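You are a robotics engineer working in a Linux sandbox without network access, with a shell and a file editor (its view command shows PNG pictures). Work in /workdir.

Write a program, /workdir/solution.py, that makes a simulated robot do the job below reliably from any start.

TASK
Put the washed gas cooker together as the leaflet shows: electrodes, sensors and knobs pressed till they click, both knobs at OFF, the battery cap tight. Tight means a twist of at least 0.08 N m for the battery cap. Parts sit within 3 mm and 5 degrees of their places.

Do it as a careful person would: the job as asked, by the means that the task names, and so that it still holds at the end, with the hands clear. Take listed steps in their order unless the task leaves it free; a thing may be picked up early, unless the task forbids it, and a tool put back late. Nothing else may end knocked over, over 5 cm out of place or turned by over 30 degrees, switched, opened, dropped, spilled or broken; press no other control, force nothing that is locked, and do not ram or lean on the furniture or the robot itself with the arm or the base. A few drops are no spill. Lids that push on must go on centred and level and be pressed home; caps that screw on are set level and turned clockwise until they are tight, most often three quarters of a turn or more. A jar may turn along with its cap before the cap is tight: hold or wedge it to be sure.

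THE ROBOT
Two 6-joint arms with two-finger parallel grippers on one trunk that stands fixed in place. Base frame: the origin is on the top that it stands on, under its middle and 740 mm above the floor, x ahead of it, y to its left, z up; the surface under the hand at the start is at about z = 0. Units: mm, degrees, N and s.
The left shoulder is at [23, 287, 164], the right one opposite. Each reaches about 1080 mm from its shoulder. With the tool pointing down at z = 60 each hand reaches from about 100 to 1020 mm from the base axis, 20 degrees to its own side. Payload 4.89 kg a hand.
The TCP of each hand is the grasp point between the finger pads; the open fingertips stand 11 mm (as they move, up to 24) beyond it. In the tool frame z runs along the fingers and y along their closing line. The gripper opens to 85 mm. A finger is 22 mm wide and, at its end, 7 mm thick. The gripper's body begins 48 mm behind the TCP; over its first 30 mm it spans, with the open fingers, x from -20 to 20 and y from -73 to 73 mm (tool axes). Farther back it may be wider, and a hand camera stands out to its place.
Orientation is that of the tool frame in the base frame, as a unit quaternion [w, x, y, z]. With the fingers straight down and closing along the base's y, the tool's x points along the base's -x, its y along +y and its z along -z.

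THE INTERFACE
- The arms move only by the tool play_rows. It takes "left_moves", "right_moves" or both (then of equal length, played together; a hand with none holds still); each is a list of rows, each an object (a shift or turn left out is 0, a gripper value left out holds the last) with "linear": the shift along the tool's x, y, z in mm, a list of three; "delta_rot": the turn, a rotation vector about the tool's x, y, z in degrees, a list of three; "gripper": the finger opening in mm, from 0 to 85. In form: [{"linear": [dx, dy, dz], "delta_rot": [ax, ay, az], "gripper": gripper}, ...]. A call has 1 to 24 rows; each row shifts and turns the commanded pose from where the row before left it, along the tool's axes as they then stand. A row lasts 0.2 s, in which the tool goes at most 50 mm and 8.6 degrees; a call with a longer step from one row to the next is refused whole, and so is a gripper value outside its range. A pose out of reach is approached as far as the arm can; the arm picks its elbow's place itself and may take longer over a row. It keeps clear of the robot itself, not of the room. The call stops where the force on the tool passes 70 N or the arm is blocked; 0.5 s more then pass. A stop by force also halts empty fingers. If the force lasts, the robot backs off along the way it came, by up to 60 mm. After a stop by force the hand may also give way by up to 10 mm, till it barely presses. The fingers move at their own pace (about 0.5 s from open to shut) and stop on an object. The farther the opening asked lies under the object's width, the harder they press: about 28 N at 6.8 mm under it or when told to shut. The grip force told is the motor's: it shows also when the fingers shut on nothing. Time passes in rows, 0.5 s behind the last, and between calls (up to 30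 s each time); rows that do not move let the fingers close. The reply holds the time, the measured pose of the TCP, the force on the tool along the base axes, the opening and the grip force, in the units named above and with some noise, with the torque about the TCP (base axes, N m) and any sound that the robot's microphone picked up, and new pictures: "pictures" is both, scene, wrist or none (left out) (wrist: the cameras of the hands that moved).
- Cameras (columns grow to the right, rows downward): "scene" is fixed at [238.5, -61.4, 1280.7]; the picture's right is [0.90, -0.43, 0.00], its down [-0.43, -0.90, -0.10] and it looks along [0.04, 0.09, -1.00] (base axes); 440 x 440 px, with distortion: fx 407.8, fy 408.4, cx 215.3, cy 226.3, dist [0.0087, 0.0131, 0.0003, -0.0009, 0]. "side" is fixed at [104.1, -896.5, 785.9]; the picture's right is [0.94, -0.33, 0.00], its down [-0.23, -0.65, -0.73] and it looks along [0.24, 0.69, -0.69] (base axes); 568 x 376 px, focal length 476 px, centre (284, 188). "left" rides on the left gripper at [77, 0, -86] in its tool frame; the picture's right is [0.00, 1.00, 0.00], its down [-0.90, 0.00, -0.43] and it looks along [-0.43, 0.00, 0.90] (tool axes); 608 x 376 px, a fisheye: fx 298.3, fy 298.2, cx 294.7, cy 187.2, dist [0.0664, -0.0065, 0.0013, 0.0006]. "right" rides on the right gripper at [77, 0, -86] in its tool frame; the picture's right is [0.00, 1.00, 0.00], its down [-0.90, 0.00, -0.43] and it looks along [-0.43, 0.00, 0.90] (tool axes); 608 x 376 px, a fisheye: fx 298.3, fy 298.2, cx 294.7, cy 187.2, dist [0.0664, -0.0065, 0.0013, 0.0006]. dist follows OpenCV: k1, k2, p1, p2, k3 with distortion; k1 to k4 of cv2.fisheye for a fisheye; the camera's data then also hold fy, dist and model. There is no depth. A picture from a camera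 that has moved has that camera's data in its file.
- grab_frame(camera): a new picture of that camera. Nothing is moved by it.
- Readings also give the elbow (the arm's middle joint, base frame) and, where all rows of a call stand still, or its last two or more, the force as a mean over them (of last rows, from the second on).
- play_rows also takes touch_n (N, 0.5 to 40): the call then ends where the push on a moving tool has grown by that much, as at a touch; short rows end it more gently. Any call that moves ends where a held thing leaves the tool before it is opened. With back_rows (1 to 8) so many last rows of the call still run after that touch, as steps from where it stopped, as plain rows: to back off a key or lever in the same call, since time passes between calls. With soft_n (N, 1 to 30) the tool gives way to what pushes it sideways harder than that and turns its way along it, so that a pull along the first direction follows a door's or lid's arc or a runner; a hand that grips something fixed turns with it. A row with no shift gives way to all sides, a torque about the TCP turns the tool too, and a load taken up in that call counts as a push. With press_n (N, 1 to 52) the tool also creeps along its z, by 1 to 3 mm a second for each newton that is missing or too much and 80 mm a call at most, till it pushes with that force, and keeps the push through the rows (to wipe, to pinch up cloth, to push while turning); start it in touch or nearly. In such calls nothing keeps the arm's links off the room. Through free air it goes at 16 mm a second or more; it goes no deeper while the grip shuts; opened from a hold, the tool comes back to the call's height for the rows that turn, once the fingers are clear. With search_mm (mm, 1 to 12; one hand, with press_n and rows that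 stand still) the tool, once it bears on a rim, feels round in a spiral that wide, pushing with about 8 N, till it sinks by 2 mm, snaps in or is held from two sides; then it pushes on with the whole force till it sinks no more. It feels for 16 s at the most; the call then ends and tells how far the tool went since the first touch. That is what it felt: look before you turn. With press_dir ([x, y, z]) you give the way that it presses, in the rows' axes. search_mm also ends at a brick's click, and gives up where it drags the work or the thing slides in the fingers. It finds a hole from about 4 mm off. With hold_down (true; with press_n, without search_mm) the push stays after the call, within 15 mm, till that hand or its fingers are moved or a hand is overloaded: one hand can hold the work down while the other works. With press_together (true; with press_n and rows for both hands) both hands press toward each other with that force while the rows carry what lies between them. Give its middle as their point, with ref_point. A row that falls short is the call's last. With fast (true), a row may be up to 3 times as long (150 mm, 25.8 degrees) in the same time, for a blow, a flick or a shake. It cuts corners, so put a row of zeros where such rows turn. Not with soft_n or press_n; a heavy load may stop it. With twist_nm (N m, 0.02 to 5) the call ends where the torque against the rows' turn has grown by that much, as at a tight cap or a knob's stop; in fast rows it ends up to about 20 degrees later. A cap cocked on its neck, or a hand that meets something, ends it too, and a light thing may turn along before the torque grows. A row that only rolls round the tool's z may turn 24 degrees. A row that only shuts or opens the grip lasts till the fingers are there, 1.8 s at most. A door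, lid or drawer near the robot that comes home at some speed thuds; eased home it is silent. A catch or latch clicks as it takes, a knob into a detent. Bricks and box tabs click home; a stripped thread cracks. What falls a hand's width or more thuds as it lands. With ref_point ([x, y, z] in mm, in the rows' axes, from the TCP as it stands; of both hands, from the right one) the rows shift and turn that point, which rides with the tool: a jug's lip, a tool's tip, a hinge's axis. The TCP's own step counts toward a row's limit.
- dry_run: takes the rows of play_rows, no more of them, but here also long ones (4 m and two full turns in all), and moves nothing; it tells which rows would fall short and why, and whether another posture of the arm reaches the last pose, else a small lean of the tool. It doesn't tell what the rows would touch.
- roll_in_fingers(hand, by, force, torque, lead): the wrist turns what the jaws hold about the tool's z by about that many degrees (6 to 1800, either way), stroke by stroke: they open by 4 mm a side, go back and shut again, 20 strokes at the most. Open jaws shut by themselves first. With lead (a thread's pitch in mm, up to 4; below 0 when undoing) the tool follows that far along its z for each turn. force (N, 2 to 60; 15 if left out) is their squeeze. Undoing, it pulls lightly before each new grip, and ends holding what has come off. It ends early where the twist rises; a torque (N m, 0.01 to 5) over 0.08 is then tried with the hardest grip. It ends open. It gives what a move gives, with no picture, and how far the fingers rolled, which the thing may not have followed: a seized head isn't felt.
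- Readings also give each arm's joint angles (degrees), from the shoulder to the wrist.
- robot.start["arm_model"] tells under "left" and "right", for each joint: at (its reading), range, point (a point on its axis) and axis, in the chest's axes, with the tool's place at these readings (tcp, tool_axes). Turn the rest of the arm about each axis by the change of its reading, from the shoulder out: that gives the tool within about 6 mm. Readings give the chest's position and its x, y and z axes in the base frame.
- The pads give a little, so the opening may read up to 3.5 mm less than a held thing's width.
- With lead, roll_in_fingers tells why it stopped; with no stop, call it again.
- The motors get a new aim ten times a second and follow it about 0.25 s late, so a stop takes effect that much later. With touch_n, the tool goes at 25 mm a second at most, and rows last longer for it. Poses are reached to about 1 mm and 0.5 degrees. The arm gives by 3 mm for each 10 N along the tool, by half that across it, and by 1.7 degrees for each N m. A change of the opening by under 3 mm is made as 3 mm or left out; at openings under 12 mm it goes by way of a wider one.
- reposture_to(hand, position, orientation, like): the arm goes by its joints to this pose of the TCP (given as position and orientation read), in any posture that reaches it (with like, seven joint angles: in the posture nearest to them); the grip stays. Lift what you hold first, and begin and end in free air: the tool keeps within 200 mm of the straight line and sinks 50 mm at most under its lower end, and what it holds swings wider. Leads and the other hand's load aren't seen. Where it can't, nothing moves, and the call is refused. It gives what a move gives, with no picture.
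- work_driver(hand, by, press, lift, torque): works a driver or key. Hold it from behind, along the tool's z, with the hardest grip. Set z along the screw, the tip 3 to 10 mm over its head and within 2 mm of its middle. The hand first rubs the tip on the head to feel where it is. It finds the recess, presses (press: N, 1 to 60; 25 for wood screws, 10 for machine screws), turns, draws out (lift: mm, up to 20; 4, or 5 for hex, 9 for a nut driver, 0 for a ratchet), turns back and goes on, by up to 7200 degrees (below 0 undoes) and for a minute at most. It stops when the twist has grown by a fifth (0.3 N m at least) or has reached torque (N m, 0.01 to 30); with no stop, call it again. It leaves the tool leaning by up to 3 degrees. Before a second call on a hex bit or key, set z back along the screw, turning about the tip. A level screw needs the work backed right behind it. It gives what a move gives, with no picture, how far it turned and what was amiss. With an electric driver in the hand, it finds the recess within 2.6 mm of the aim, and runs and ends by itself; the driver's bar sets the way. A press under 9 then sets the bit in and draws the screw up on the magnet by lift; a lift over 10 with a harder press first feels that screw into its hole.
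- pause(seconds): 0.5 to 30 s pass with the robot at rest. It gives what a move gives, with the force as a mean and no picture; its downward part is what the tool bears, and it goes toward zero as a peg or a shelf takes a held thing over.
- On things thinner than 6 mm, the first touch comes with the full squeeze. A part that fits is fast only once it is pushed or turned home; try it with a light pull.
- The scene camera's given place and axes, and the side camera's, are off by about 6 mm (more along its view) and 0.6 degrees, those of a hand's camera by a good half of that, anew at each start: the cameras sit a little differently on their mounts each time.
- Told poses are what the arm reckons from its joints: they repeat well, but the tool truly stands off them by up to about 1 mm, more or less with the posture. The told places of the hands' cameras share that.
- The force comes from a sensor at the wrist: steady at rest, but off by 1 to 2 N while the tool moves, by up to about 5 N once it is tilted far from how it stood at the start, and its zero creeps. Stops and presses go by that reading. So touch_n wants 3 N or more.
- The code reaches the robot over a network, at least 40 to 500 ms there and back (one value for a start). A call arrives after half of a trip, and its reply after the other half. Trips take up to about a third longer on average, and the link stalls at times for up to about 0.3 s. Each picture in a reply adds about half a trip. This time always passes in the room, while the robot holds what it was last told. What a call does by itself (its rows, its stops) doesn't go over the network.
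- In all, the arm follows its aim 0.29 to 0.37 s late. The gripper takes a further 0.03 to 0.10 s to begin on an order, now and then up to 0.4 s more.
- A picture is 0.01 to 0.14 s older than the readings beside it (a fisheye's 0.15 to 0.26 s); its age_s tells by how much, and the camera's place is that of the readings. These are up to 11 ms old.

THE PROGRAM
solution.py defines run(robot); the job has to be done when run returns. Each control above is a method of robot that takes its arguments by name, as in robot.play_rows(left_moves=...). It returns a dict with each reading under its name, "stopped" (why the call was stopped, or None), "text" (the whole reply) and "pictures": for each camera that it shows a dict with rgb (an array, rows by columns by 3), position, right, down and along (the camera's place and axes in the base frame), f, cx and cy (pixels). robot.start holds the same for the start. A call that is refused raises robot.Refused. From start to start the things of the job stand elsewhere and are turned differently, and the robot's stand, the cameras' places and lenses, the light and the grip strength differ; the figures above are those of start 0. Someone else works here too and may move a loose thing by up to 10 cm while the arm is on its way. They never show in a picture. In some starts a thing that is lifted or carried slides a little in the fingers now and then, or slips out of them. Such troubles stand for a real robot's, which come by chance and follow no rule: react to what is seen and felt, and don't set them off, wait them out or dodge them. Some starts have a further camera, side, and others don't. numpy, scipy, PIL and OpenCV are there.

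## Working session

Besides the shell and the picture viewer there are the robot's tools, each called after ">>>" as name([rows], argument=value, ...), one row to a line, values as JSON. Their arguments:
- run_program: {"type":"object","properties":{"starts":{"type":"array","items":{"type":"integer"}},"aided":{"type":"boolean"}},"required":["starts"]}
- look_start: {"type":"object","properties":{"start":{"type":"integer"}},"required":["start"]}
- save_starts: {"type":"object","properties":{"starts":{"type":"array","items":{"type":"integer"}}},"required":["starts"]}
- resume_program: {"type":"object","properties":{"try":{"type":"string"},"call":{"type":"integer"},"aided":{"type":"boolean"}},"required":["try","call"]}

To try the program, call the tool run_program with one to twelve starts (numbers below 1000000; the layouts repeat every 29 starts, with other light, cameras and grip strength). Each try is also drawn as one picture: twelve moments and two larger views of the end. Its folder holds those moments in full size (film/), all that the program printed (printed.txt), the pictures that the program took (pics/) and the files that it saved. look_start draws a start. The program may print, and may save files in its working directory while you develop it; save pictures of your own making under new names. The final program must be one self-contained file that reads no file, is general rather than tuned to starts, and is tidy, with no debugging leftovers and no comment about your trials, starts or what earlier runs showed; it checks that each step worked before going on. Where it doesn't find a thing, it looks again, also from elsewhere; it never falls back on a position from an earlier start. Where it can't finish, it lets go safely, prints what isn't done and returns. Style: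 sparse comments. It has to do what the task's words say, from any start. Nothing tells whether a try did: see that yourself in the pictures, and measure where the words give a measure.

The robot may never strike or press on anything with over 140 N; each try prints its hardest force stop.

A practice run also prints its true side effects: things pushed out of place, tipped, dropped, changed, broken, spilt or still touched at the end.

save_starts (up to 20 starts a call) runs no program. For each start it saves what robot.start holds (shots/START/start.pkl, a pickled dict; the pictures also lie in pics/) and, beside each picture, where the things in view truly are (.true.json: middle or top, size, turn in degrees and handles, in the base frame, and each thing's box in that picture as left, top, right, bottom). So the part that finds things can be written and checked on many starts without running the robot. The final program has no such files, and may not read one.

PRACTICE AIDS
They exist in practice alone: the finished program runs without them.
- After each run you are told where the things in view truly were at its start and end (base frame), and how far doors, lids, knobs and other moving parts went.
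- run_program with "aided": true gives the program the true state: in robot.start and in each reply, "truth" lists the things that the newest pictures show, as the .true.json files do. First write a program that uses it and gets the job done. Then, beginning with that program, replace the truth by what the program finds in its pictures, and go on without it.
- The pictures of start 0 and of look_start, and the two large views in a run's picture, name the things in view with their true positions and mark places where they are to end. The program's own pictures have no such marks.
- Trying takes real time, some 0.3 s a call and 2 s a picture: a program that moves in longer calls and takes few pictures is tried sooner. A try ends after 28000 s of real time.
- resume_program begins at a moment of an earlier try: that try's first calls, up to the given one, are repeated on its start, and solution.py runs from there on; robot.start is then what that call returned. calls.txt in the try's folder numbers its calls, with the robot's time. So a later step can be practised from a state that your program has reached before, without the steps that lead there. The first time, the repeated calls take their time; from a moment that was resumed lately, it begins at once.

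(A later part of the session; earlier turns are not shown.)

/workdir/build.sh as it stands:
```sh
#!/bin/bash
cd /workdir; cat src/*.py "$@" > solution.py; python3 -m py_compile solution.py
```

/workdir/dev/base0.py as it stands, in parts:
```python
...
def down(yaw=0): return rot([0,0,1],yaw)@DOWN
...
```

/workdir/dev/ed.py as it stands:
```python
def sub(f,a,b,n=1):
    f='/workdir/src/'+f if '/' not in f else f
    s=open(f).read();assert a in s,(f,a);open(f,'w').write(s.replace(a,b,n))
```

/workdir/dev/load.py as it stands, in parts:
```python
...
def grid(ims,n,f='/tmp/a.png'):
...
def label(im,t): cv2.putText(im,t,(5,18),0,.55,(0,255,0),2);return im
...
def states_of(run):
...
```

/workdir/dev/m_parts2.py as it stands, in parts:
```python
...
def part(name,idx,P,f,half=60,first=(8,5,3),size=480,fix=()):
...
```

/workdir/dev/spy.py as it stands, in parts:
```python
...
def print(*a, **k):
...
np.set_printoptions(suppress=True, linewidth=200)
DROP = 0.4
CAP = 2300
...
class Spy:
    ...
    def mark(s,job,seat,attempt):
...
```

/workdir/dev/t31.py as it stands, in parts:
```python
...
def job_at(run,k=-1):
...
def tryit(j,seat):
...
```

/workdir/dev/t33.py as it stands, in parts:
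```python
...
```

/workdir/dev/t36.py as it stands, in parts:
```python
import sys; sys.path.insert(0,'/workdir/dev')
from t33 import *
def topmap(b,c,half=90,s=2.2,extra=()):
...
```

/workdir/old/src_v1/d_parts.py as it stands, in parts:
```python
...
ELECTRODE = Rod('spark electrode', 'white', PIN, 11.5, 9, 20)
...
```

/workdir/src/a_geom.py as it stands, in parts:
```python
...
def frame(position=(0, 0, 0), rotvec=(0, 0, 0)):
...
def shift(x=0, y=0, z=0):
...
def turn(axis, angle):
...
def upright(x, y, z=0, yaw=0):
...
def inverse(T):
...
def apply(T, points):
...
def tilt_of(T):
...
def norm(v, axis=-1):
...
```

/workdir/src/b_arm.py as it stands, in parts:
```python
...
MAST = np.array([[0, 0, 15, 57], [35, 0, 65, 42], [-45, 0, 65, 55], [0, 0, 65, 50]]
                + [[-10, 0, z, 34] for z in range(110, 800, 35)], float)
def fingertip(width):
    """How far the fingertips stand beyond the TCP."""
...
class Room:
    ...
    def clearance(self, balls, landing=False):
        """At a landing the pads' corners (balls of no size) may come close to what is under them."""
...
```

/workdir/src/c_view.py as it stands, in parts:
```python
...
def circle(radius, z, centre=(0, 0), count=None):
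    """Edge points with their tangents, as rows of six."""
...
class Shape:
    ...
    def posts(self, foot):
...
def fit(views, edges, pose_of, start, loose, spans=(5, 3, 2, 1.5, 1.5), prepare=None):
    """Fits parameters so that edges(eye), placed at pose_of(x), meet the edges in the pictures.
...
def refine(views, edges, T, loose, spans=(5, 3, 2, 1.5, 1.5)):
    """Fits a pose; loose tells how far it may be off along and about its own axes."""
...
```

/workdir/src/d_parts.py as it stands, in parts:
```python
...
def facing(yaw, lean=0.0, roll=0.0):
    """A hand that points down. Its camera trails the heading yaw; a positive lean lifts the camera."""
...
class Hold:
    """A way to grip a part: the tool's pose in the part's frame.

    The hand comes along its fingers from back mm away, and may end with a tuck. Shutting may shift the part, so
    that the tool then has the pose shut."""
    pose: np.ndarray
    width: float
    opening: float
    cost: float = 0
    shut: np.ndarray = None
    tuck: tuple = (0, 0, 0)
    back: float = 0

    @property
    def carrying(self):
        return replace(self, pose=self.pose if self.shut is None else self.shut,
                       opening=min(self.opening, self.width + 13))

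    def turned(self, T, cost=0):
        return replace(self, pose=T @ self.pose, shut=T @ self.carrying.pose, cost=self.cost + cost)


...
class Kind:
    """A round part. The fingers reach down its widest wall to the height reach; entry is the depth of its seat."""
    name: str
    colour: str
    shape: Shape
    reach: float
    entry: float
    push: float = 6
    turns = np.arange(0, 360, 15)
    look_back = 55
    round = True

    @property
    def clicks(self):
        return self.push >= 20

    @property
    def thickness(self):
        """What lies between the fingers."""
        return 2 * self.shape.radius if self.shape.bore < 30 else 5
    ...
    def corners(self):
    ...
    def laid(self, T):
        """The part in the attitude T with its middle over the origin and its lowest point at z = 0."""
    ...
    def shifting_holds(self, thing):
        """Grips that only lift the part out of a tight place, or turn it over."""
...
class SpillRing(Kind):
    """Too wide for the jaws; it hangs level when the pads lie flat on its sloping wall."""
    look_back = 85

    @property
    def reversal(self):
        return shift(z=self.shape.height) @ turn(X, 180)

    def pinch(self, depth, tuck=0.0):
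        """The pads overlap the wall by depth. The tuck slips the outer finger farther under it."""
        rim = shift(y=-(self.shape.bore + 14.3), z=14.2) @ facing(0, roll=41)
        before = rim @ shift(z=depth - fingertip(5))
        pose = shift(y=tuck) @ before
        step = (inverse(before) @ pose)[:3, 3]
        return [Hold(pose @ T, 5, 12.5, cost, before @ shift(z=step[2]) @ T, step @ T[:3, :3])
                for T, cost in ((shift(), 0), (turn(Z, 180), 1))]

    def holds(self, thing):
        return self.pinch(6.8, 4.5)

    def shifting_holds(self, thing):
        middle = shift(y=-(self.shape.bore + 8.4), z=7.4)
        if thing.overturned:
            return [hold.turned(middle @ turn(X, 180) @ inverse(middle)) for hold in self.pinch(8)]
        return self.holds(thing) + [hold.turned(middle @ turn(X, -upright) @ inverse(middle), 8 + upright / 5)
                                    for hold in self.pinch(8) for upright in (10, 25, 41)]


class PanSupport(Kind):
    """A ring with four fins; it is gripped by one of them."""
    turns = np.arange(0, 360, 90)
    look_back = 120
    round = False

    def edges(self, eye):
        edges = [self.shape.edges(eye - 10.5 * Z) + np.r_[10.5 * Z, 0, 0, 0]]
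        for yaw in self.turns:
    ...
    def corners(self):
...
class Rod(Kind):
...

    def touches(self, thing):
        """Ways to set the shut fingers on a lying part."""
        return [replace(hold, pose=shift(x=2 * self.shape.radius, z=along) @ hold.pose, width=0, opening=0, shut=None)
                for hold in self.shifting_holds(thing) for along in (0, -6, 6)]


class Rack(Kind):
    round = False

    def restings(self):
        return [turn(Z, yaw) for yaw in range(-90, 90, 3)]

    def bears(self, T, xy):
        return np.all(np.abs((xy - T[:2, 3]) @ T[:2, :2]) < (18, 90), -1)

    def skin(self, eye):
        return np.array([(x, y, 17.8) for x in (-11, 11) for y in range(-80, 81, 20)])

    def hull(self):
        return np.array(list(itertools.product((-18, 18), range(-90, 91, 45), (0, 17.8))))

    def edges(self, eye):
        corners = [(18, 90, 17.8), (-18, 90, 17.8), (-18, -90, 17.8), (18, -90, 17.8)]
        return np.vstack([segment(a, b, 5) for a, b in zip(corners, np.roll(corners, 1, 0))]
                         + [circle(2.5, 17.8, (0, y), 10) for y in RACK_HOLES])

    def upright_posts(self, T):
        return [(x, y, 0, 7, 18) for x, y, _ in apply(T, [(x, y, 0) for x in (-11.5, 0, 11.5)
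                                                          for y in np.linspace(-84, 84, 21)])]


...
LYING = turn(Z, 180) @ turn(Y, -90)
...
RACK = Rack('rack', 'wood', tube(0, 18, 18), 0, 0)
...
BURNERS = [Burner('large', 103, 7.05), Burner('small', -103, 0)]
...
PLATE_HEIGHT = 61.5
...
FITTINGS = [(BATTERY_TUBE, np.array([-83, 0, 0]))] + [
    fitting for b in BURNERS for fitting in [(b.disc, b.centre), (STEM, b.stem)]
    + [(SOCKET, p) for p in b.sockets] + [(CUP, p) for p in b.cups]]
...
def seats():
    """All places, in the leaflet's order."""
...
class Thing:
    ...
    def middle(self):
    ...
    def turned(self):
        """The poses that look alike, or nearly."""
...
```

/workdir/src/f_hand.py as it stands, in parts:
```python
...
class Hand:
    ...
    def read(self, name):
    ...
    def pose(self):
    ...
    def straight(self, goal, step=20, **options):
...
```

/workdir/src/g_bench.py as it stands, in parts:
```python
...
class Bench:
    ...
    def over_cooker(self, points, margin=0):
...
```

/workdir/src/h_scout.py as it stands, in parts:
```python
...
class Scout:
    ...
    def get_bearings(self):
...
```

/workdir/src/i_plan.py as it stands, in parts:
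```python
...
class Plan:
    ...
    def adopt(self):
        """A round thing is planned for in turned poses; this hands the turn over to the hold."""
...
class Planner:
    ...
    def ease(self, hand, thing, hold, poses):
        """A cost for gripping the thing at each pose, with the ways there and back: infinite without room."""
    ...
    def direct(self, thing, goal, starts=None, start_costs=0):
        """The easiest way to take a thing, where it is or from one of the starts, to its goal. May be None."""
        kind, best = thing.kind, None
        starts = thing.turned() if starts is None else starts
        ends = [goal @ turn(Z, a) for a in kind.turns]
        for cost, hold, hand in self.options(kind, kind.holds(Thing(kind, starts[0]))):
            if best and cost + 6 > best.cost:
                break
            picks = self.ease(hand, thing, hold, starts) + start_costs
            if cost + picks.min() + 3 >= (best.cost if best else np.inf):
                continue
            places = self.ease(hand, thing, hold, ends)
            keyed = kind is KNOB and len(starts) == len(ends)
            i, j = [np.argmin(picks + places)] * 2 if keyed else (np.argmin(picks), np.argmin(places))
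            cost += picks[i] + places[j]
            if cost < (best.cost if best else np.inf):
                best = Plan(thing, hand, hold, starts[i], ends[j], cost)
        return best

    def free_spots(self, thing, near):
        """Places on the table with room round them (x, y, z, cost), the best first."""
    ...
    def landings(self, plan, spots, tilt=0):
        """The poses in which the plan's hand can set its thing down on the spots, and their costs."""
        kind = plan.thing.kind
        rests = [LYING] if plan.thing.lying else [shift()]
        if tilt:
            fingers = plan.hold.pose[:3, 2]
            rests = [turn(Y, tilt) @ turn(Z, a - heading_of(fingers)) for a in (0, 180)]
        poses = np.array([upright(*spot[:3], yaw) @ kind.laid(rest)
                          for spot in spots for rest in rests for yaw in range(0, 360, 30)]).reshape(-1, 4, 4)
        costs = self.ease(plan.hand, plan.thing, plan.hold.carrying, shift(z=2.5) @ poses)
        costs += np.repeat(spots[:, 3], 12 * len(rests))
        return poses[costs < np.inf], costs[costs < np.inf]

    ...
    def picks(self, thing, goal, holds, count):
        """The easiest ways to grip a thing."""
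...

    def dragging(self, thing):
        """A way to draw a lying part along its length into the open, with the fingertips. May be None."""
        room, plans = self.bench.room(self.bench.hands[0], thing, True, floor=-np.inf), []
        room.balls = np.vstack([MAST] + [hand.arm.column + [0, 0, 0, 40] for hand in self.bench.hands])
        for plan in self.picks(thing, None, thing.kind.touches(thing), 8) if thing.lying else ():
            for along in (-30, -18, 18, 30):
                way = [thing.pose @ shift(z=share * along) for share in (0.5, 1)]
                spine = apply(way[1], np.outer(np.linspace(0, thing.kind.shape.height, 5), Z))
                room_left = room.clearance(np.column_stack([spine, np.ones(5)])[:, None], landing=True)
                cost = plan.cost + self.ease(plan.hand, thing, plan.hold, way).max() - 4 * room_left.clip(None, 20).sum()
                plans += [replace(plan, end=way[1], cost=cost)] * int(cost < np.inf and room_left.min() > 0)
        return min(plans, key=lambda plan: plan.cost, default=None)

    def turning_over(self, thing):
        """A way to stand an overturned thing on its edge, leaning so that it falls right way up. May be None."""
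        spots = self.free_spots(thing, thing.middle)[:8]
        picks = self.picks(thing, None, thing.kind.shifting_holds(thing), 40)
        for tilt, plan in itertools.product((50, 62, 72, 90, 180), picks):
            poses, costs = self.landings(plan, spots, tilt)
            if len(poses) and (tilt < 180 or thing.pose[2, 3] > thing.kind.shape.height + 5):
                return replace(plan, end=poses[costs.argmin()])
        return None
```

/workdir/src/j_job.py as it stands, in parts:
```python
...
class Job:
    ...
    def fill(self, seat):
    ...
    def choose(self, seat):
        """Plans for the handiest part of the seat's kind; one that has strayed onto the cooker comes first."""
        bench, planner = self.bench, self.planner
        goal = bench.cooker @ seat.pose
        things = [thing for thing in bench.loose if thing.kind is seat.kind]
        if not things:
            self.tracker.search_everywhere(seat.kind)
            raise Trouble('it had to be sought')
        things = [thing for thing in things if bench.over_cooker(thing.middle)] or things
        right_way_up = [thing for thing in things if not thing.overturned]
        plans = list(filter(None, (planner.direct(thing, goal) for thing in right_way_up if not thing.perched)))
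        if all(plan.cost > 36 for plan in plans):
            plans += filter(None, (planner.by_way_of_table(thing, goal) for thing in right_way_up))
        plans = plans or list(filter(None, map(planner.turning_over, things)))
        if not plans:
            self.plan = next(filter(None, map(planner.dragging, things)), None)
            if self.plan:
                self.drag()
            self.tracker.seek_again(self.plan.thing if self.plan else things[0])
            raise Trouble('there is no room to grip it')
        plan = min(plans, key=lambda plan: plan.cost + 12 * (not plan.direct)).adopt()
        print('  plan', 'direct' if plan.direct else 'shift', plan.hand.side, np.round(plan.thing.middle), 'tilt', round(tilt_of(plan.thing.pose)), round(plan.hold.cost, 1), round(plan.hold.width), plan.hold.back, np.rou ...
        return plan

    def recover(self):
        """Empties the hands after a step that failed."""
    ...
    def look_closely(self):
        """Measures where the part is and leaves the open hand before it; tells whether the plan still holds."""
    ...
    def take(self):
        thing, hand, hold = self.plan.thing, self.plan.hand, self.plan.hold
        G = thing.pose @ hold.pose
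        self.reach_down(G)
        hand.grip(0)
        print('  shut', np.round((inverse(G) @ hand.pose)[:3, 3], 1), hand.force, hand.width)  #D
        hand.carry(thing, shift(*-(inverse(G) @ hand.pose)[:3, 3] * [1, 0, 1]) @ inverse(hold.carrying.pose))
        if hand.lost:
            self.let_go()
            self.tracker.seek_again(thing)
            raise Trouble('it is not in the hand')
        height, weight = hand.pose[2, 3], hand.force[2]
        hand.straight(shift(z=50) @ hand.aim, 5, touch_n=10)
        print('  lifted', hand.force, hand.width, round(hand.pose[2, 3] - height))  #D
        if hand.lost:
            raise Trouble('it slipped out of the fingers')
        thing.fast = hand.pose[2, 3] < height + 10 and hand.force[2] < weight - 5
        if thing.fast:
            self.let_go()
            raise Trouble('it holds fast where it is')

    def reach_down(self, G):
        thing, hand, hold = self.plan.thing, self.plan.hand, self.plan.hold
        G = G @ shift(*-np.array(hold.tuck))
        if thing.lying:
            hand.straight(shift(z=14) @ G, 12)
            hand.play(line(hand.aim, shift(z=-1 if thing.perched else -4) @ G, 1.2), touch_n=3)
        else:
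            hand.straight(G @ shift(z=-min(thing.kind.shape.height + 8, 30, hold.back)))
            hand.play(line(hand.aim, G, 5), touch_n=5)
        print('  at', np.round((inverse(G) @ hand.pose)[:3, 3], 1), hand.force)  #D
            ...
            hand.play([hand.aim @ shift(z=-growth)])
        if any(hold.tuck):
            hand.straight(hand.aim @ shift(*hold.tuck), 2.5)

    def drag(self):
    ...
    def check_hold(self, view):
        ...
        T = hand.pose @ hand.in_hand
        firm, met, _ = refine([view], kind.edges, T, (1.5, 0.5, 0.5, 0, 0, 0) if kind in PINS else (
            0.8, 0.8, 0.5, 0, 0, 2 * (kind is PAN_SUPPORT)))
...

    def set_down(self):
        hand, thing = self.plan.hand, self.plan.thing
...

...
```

```bash
cd /workdir; cat > dev/t38.py <<'E'
import sys,time; sys.path.insert(0,'/workdir/dev')
from t36 import *
rng=np.random.default_rng(int(sys.argv[1]));ims=[];res=[]
runs=[r.split('/')[-1] for r in glob.glob('/workdir/runs/018_start*')];t00=time.time()
while time.time()-t00<float(sys.argv[2]):
    run=rng.choice(runs);j,seat=job_at(run,0);b=j.bench
    t=[t for t in b.loose if t.kind is seat.kind];[b.things.remove(x) for x in t[1:]];t=t[0]
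    room=b.room(b.hands[0],t,True,floor=-np.inf);room.balls=np.vstack([MAST]+[h.arm.column for h in b.hands])
    for _ in range(1000):
        xy=np.array([rng.uniform(120,600),b.cooker[1,3]+rng.uniform(-400,400)]);on=bool(b.over_cooker(xy,-15))
        T=upright(*xy,PLATE_HEIGHT*on,rng.uniform(0,360))@t.kind.laid(LYING)
        sp=apply(T,np.outer(np.linspace(3,30,6),Z));room2=room
        if on: room2=replace(room,blocks=room.blocks[1:])
        c=room2.clearance(np.column_stack([sp-[0,0,3.4],np.full(6,1e-3)])[:,None]).min()-4
        if 0<c<22: break
    t.pose=T;t0=time.time();goal=b.cooker@seat.pose
    p=j.planner.direct(t,goal);how='direct'
    if not p: p=j.planner.picks(t,None,t.kind.shifting_holds(t),1);how='shift'
    if not p: p=j.planner.dragging(t);how='drag'
    if not p: how='NONE'
    res.append((on,how))
    if how in('drag','NONE'):
        im=topmap(b,t.middle,60,2,[t])
        for sh,q in FITTINGS:
            for x,y,_,r,top in sh.posts(apply(b.cooker,q)): cv2.circle(im,(int(120-(y-t.middle[1])*2),int(120-(x-t.middle[0])*2)),int(r*2),(0,0,0),1)
        ims.append(label(im,f'{how} {run[9:]} {xy.round()}'))
import collections;print(collections.Counter(res))
ims.sort(key=lambda i:0);grid(ims[:24],6,f'/tmp/mc{sys.argv[1]}.png')
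E
export OMP_NUM_THREADS=1; (python3 dev/t38.py 1 200 & python3 dev/t38.py 2 200; wait)
```

```text
Counter({(False, 'shift'): 27, (False, 'direct'): 17, (True, 'direct'): 11, (False, 'NONE'): 7, (False, 'drag'): 6, (True, 'shift'): 5})
Counter({(False, 'shift'): 27, (True, 'direct'): 14, (False, 'NONE'): 14, (False, 'direct'): 9, (True, 'shift'): 4, (False, 'drag'): 4})
```

```bash
cd /workdir; python3 -c "
import cv2,numpy as np
a,b=cv2.imread('/tmp/mc1.png'),cv2.imread('/tmp/mc2.png');cv2.imwrite('/tmp/a.png',np.vstack([a,b]))"
```

```text
(no output)
```

View /tmp/a.png

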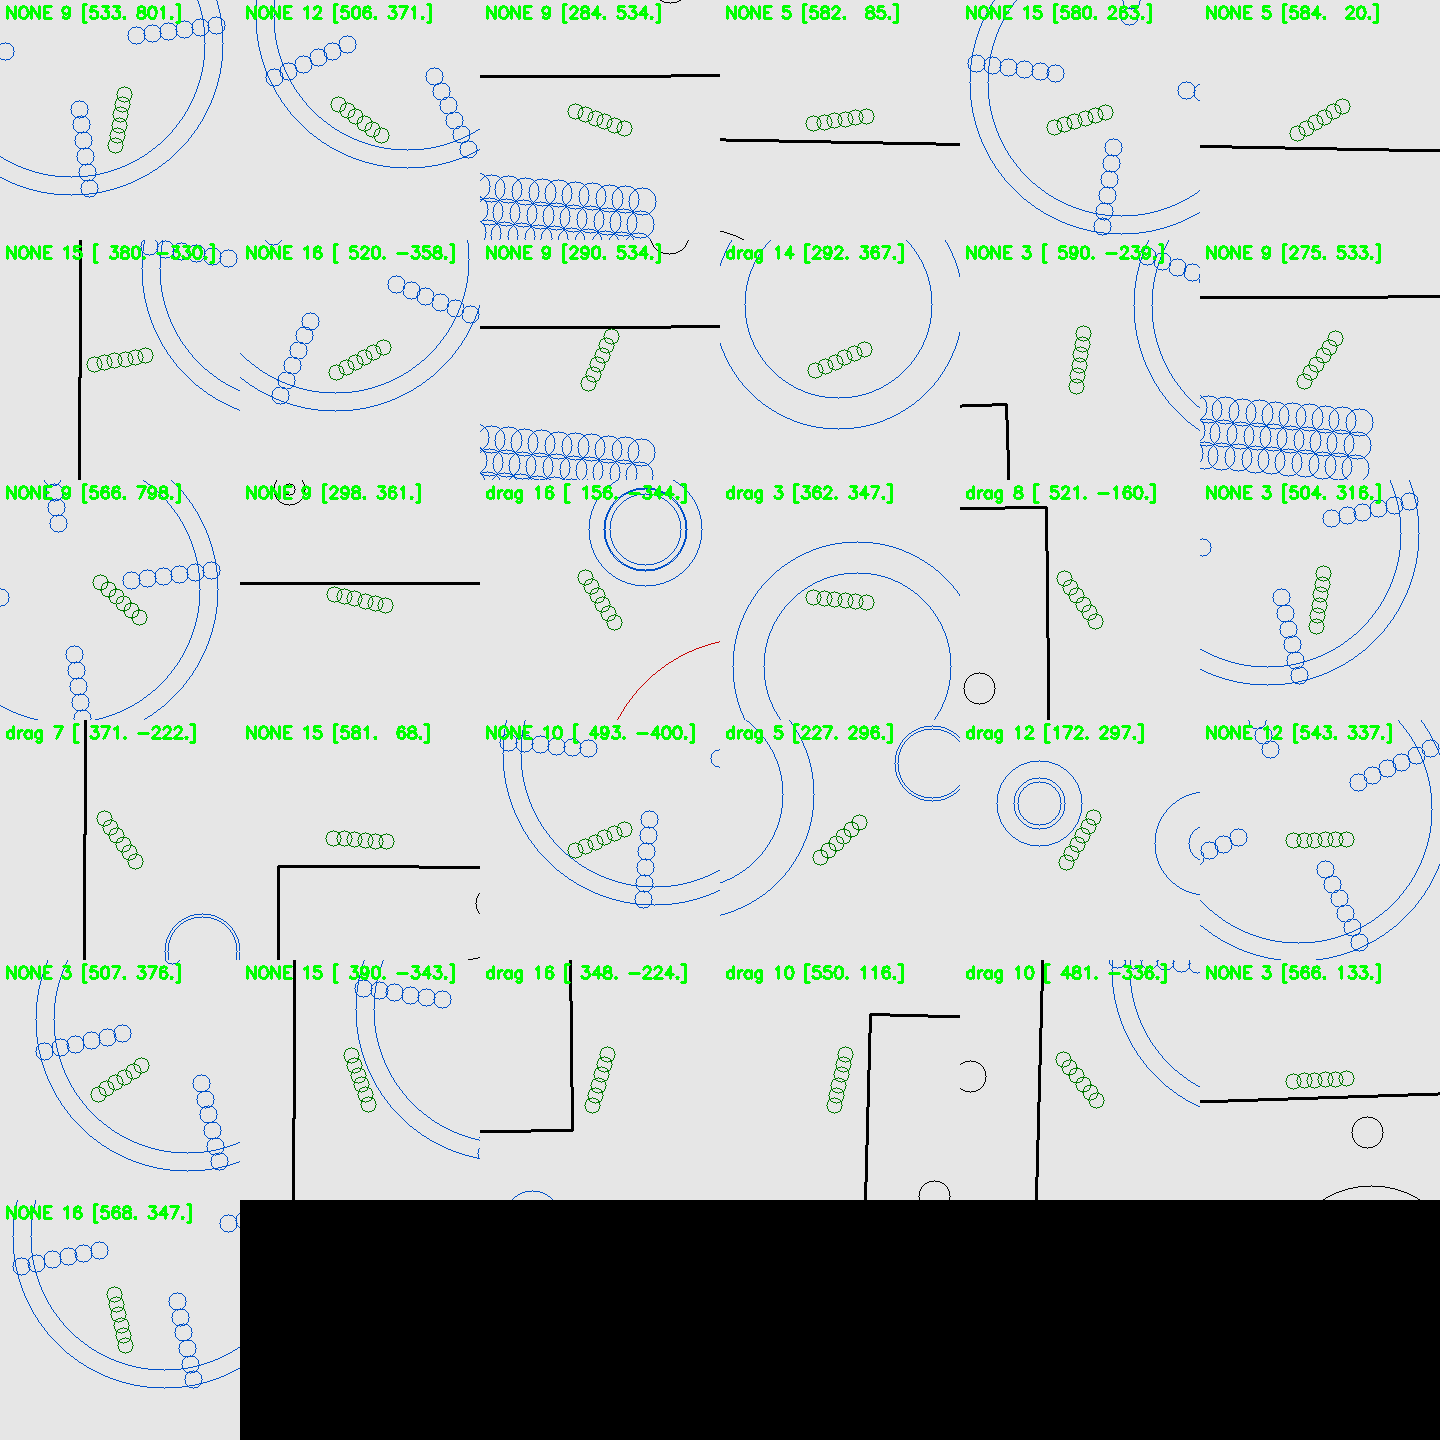

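```bash
cd /workdir; cat > /tmp/e.py <<'E'
import sys; sys.path.insert(0,'/workdir/dev')
from ed import sub
s=open('src/d_parts.py').read()
a=s.index('    def touches(self, thing):');b=s.index('class Rack(Kind)')
s=s[:a]+'''    def touches(self):
        """Ways to set the shut fingers on the lying part."""
        styles = [(0, 0), (0, 7), (12, 2), (12, 9), (28, 10), (50, 10)]
        return [Hold(shift(self.shape.radius, 0, 0.56 * self.shape.height + along) @ inverse(LYING) @ facing(yaw, lean)
                     @ shift(x=aside, z=-fingertip(0)), 0, 0, abs(lean) / 5 + abs(along) / 3 + abs(aside) / 7)
                for yaw in range(0, 360, 30) for along in (0, -6, 6) for style in styles
                for lean, aside in {style, (-style[0], -style[1])}]


'''+s[b:]
open('src/d_parts.py','w').write(s)
sub('i_plan.py','thing.kind.touches(thing)','thing.kind.touches()')
sub('i_plan.py','''    def dragging(self, thing):''','''    def clearing(self, thing):
        """A way to take away a loose neighbour that leaves no room for the fingers. May be None."""
        def distance(other):
            return min(norm(thing.middle[:2] - post[:2]) - post[3] for post in other.kind.posts(other.pose))

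        for other in sorted(self.bench.loose, key=distance):
            racked = isinstance(other.kind, Rod) and not other.lying and other.pose[2, 3] > 2
            if distance(other) < thing.kind.shape.radius + 50 and other is not thing and other.kind is not RACK and not racked:
                spots = self.free_spots(other, other.middle)
                spots = spots[norm(spots[:, :2] - thing.middle[:2]) > other.kind.shape.radius + 110]
                for plan in self.picks(other, None, other.kind.shifting_holds(other), 4):
                    poses, costs = self.landings(plan, spots, 180 * other.overturned)
                    if len(poses):
                        return replace(plan, end=poses[costs.argmin()])
        return None

    def dragging(self, thing):''')
sub('j_job.py','''        plans = plans or list(filter(None, map(planner.turning_over, things)))
''','''        for way in planner.turning_over, planner.clearing:
            plans = plans or list(filter(None, map(way, things)))
''')
E
python3 /tmp/e.py; sed -i 's/^    if not p: p=j.planner.dragging(t);how=.drag./    if not p: p=j.planner.clearing(t);how="clear"\n&/; s/rng.uniform(120,600)/rng.uniform(120,560)/' dev/t38.py; export OMP_NUM_THREADS=1; (python3 dev/t38.py 3 200 & python3 dev/t38.py 4 200; wait); python3 -c "
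import cv2,numpy as np
a,b=cv2.imread('/tmp/mc3.png'),cv2.imread('/tmp/mc4.png');cv2.imwrite('/tmp/a.png',cv2.resize(np.vstack([a,b]),None,fx=.75,fy=.75,interpolation=cv2.INTER_AREA))"
```

```text
Counter({(False, 'shift'): 46, (False, 'direct'): 29, (True, 'direct'): 20, (False, 'clear'): 18, (True, 'shift'): 5, (False, 'drag'): 4, (False, 'NONE'): 3})
Counter({(False, 'shift'): 73, (False, 'direct'): 37, (True, 'direct'): 29, (False, 'clear'): 20, (True, 'shift'): 13, (False, 'drag'): 2, (False, 'NONE'): 2})
```

View /tmp/a.png

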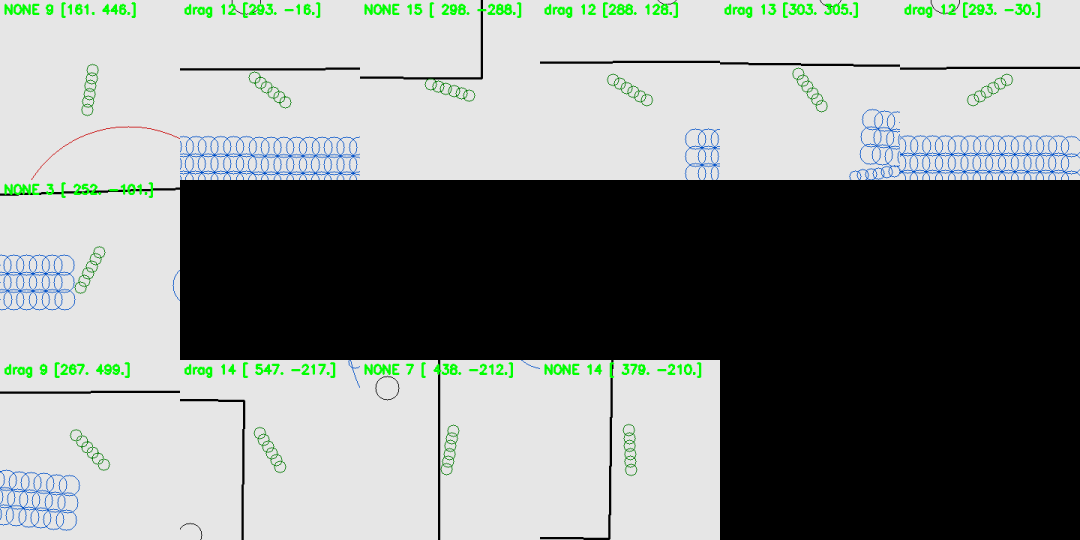

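```bash
cd /workdir; cat > /tmp/e.py <<'E'
import sys; sys.path.insert(0,'/workdir/dev')
from ed import sub
s=open('src/d_parts.py').read()
a=s.index('    def pinch(self, depth, tuck=0.0):');b=s.index('class PanSupport(Kind)')
s=s[:a]+'''    def pinch(self, roll, depth):
        """A hand that rolls less than the wall slopes gets deeper; the ring then swings until its wall lies flat."""
        width = 5 + (41 - roll) / 5.5
        pose = shift(y=-self.shape.radius, z=14.2) @ facing(0, roll=roll) @ shift(y=width / 2 - 0.7, z=depth - fingertip(5))
        shut = shift(y=1.35 - self.shape.radius, z=14.2) @ facing(0, roll=41) @ shift(z=depth - fingertip(5))
        return [Hold(pose @ T, 5, width + 7.5, cost, shut @ T) for T, cost in ((shift(), 0), (turn(Z, 180), 1))]

    def holds(self, thing):
        return self.pinch(8, 12)

    def shifting_holds(self, thing):
        middle = shift(y=-(self.shape.bore + 8.4), z=7.4)
        if thing.overturned:
            return [hold.turned(middle @ turn(X, 180) @ inverse(middle)) for hold in self.pinch(41, 7)]
        return self.holds(thing) + [hold.turned(shift(), cost) for roll, depth, cost in (
            (-5, 11, 4), (22, 10, 6), (8, 8.5, 12), (35, 7.5, 14)) for hold in self.pinch(roll, depth)]


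'''+s[b:]
open('src/d_parts.py','w').write(s)
sub('d_parts.py','''    The hand comes along its fingers from back mm away, and may end with a tuck. Shutting may shift the part, so
    that the tool then has the pose shut."""''','''    The hand comes along its fingers from back mm away. Shutting may shift the part: the tool then has the pose shut."""''')
sub('d_parts.py','''    tuck: tuple = (0, 0, 0)
''','')
sub('j_job.py','''        G = G @ shift(*-np.array(hold.tuck))
''','')
sub('j_job.py','''        if any(hold.tuck):
            hand.straight(hand.aim @ shift(*hold.tuck), 2.5)
''','')
sub('j_job.py','''        hand.straight(shift(z=50) @ hand.aim, 5, touch_n=10)
''','''        hanging, resting = (apply(T, thing.kind.corners())[:, 2].min() for T in (hand.pose @ hand.in_hand, thing.pose))
        hand.straight(shift(z=50 + max(resting - hanging - 15, 0)) @ hand.aim, 5, touch_n=10)
''')
sub('j_job.py','''        firm, met, _ = refine([view], kind.edges, T, (1.5''','''        if isinstance(kind, SpillRing):
            return self.check_hang(view)
        firm, met, _ = refine([view], kind.edges, T, (1.5''')
sub('j_job.py','''    def set_down(self):''','''    def check_hang(self, view):
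        """A spill ring may droop; it swings level again when it is set down."""
        hand, kind = self.plan.hand, self.plan.thing.kind
        pivot = shift(z=fingertip(5) - 5)

        def pose_of(x):
            return hand.pose @ pivot @ frame(x[:3], x[3:]) @ inverse(pivot) @ hand.in_hand

        x, met, _ = max((fit([view], kind.edges, pose_of, (0, 0, slid, droop, 0, 0), (1, 0.4, 2, 6, 4, 3))
                         for slid in (0, 4) for droop in (-5, 0, 5)), key=lambda found: found[1])
        print('  hang', np.round(x, 1), round(met, 2), hand.width)  #D
        if met > 0.45:
            hand.in_hand = shift(*x[:3]) @ hand.in_hand

    def set_down(self):''')
sub('i_plan.py','''            places = self.ease(hand, thing, hold, ends)
''','''            places = self.ease(hand, thing, hold.carrying, shift(z=kind.drop) @ ends)
''')
sub('i_plan.py','''        ends = [goal @ turn(Z, a) for a in kind.turns]''','''        ends = np.array([goal @ turn(Z, a) for a in kind.turns])''')
sub('i_plan.py','shift(z=2.5) @ poses','shift(z=2.5 + kind.drop) @ poses')
sub('d_parts.py','''    look_back = 55
''','''    look_back = 55
    drop = 0
''')
sub('d_parts.py','''    look_back = 85
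''','''    look_back = 85
    drop = 4.5
''')
E
python3 /tmp/e.py; cat > /tmp/t.py <<'E'
import sys; sys.path.insert(0,'/workdir/dev')
from t33 import *
k=BURNERS[1].spill_ring
for r,d in ((8,12),(-5,11),(22,10),(8,8.5),(35,7.5)):
    h=k.pinch(r,d)[0]
    for T,w in ((h.pose,h.opening),(h.shut,5),(h.shut,h.carrying.opening)):
        t=fingertip(w);print(r,d,round(w,1),(apply(T,[(0,s*(w/2+o),t) for s,o in((-1,7),(-1,0),(1,0),(1,7))])[:,1:]*[-1,1]).round(1).tolist())
for run in sorted(glob.glob('/workdir/runs/018_start*'))[:6]:
    run=run.split('/')[-1];S=states_of(run)
    for i in (4,5):
        ks=[k for k,s in enumerate(S) if s[2]==i]
        if ks: j,seat=job_at(run,ks[0]);tryit(j,seat)
E
python3 /tmp/t.py
```

```text
8 12 18.5 [[65.6, 0.8], [58.7, 1.8], [40.3, 4.4], [33.4, 5.3]]
8 12 5 [[53.8, -1.1], [48.6, 3.5], [44.8, 6.8], [39.5, 11.4]]
8 12 18 [[58.8, -5.3], [53.5, -0.7], [39.9, 11.1], [34.7, 15.7]]
-5 11 20.9 [[68.2, 4.4], [61.3, 3.8], [40.5, 2.0], [33.5, 1.4]]
-5 11 5 [[54.5, -0.3], [49.2, 4.3], [45.4, 7.5], [40.2, 12.1]]
-5 11 18 [[59.5, -4.5], [54.2, 0.1], [40.6, 11.9], [35.3, 16.5]]
22 10 16.0 [[62.8, 0.7], [56.3, 3.3], [41.5, 9.3], [35.0, 11.9]]
22 10 5 [[55.2, 0.4], [49.9, 5.0], [46.1, 8.3], [40.8, 12.9]]
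22 10 16.0 [[59.3, -3.2], [54.0, 1.4], [42.0, 11.9], [36.7, 16.5]]
8 8.5 18.5 [[66.1, 4.3], [59.1, 5.3], [40.8, 7.8], [33.9, 8.8]]
8 8.5 5 [[56.1, 1.6], [50.9, 6.1], [47.1, 9.4], [41.8, 14.0]]
8 8.5 18 [[61.1, -2.6], [55.8, 1.9], [42.2, 13.8], [37.0, 18.3]]
35 7.5 13.6 [[61.0, 1.5], [55.2, 5.5], [44.1, 13.3], [38.4, 17.3]]
35 7.5 5 [[56.8, 2.3], [51.5, 6.9], [47.7, 10.2], [42.5, 14.8]]
35 7.5 13.6 [[60.0, -0.5], [54.7, 4.1], [44.5, 13.0], [39.2, 17.6]]
  plan shift left [119. 238.   7.] tilt 0 6 5 85 [ 115. -115.  -22.] 22.4 [370. 270.  41.] 50
   t 6.3
  plan shift right [ 323. -399.    7.] tilt 0 0 5 85 [   0. -180.  -13.] 10.5 [ 347. -430.   35.] 50
   t 6.2
  plan shift left [316. 506.   7.] tilt 0 0 5 85 [  88. -152.  -11.] 9.8 [335. 512.  41.] 50
   t 4.7
  plan shift right [ 419. -117.    7.] tilt 0 0 5 85 [  23. -177.  -12.] 9.7 [ 413. -130.   35.] 50
   t 7.4
  plan shift left [341. 323.   7.] tilt 0 0 5 85 [  68. -163.  -11.] 10.1 [350. 315.  41.] 50
   t 5.3
  plan shift right [ 327. -299.    7.] tilt 0 0 5 85 [  23. -177.  -12.] 10.2 [ 330. -345.   35.] 50
   t 6.5
  plan shift left [350. 517.   7.] tilt 0 0 5 85 [  68. -163.  -11.] 9.6 [373. 502.  41.] 50
   t 5.2
  plan shift right [ 111. -188.    7.] tilt 0 0 5 85 [ 123. -123.   -9.] 10.8 [ 350. -278.   35.] 50
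   t 6.1
  plan shift left [320. 368.   7.] tilt 0 0 5 85 [  0. 180.  13.] 9.6 [333. 347.  41.] 50
   t 6.1
  plan shift right [ 207. -445.    7.] tilt 0 7 5 85 [ -83. -144.   28.] 18.4 [ 330. -283.   35.] 50
   t 5.8
```

```bash
cd /workdir; cat > /tmp/e.py <<'E'
import sys; sys.path.insert(0,'/workdir/dev')
from ed import sub
sub('d_parts.py','opening=min(self.opening, self.width + 13))','opening=min(self.opening, self.width + 13, self.width * 2.5))')
sub('i_plan.py','''        spots = self.free_spots(thing, thing.middle)[:8]
        picks = self.picks(thing, None, thing.kind.shifting_holds(thing), 40)
''','''        if thing.lying or tilt_of(thing.pose) < 25:
            return None
        spots = self.free_spots(thing, thing.middle)[:8]
        picks = self.picks(thing, None, thing.kind.shifting_holds(thing), 40)
''')
E
python3 /tmp/e.py; python3 /tmp/t.py | tail -20
cat > dev/e7.py <<'E'


DROP = 0
def _assemble(self):
    self.scout.get_bearings()
    b = self.bench
    if abs(b.cooker[1, 3] - 135) < 60 and any(t.kind is ELECTRODE and norm(t.middle[:2] - [247, 262]) < 8 for t in b.things):
        for seat in b.seats[2:4]:
            self.fill(seat)
    for k in range(6):
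        seat = b.seats[4 + k % 2]
        self.fill(seat)
        thing = seat.thing
        thing.seated, seat.thing = False, None
        for attempt in range(4):
            b.robot.mark(self, b.seats[19], attempt)
            try:
                self.recover()
                things = [t for t in b.loose if t.kind is seat.kind]
                if not things or not b.over_cooker(things[0].middle): break
                thing = things[0]
                plan = self.planner.picks(thing, None, thing.kind.holds(thing), 1)[0].adopt() if False else self.planner.picks(thing, thing.pose, thing.kind.shifting_holds(thing), 1)[0].adopt()
                self.plan = plan
                poses, costs = self.planner.landings(plan, self.planner.free_spots(thing, np.array([250, b.cooker[1, 3] + 380 * (1 - 2 * (k % 2)), 0])))
                plan.end = poses[costs.argmin()]
                if self.look_closely():
                    self.take(); self.set_down()
            except Trouble as e: print('x:', e)
Job.assemble = _assemble
E
sed -i 's/^DROP = 0.4/DROP = 0/' dev/spy.py; ./build.sh dev/spy.py dev/e7.py
```

```text
  plan shift left [119. 238.   7.] tilt 0 6 5 85 [ 115. -115.  -22.] 51.7 [370. 275.   0.] 0
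   t 1.2
  plan direct right [ 323. -399.    7.] tilt 0 0 5 85 [   0. -180.  -13.] 20.4 [ 484. -209.   61.] 0
   t 0.2
  plan direct left [316. 506.   7.] tilt 0 0 5 85 [  88. -152.  -11.] 20.0 [482. 298.  61.] 0
   t 0.1
  plan direct right [ 419. -117.    7.] tilt 0 0 5 85 [  23. -177.  -12.] 20.4 [485.  92.  61.] 0
   t 0.2
  plan direct left [341. 323.   7.] tilt 0 0 5 85 [  68. -163.  -11.] 20.7 [477. 104.  62.] 0
   t 0.2
  plan direct right [ 327. -299.    7.] tilt 0 0 5 85 [  23. -177.  -12.] 20.4 [ 477. -102.   62.] 0
   t 0.2
  plan direct left [350. 517.   7.] tilt 0 0 5 85 [  68. -163.  -11.] 19.8 [489. 289.  61.] 0
   t 0.1
  plan direct right [ 111. -188.    7.] tilt 0 0 5 85 [ 123. -123.   -9.] 21.4 [486.  84.  61.] 0
   t 0.1
  plan direct left [320. 368.   7.] tilt 0 0 5 85 [  0. 180.  13.] 20.2 [494. 114.  61.] 0
   t 0.2
  plan shift right [ 207. -445.    7.] tilt 0 7 5 85 [ -83. -144.   28.] 51.3 [ 350. -289.    0.] 0
   t 0.8
```

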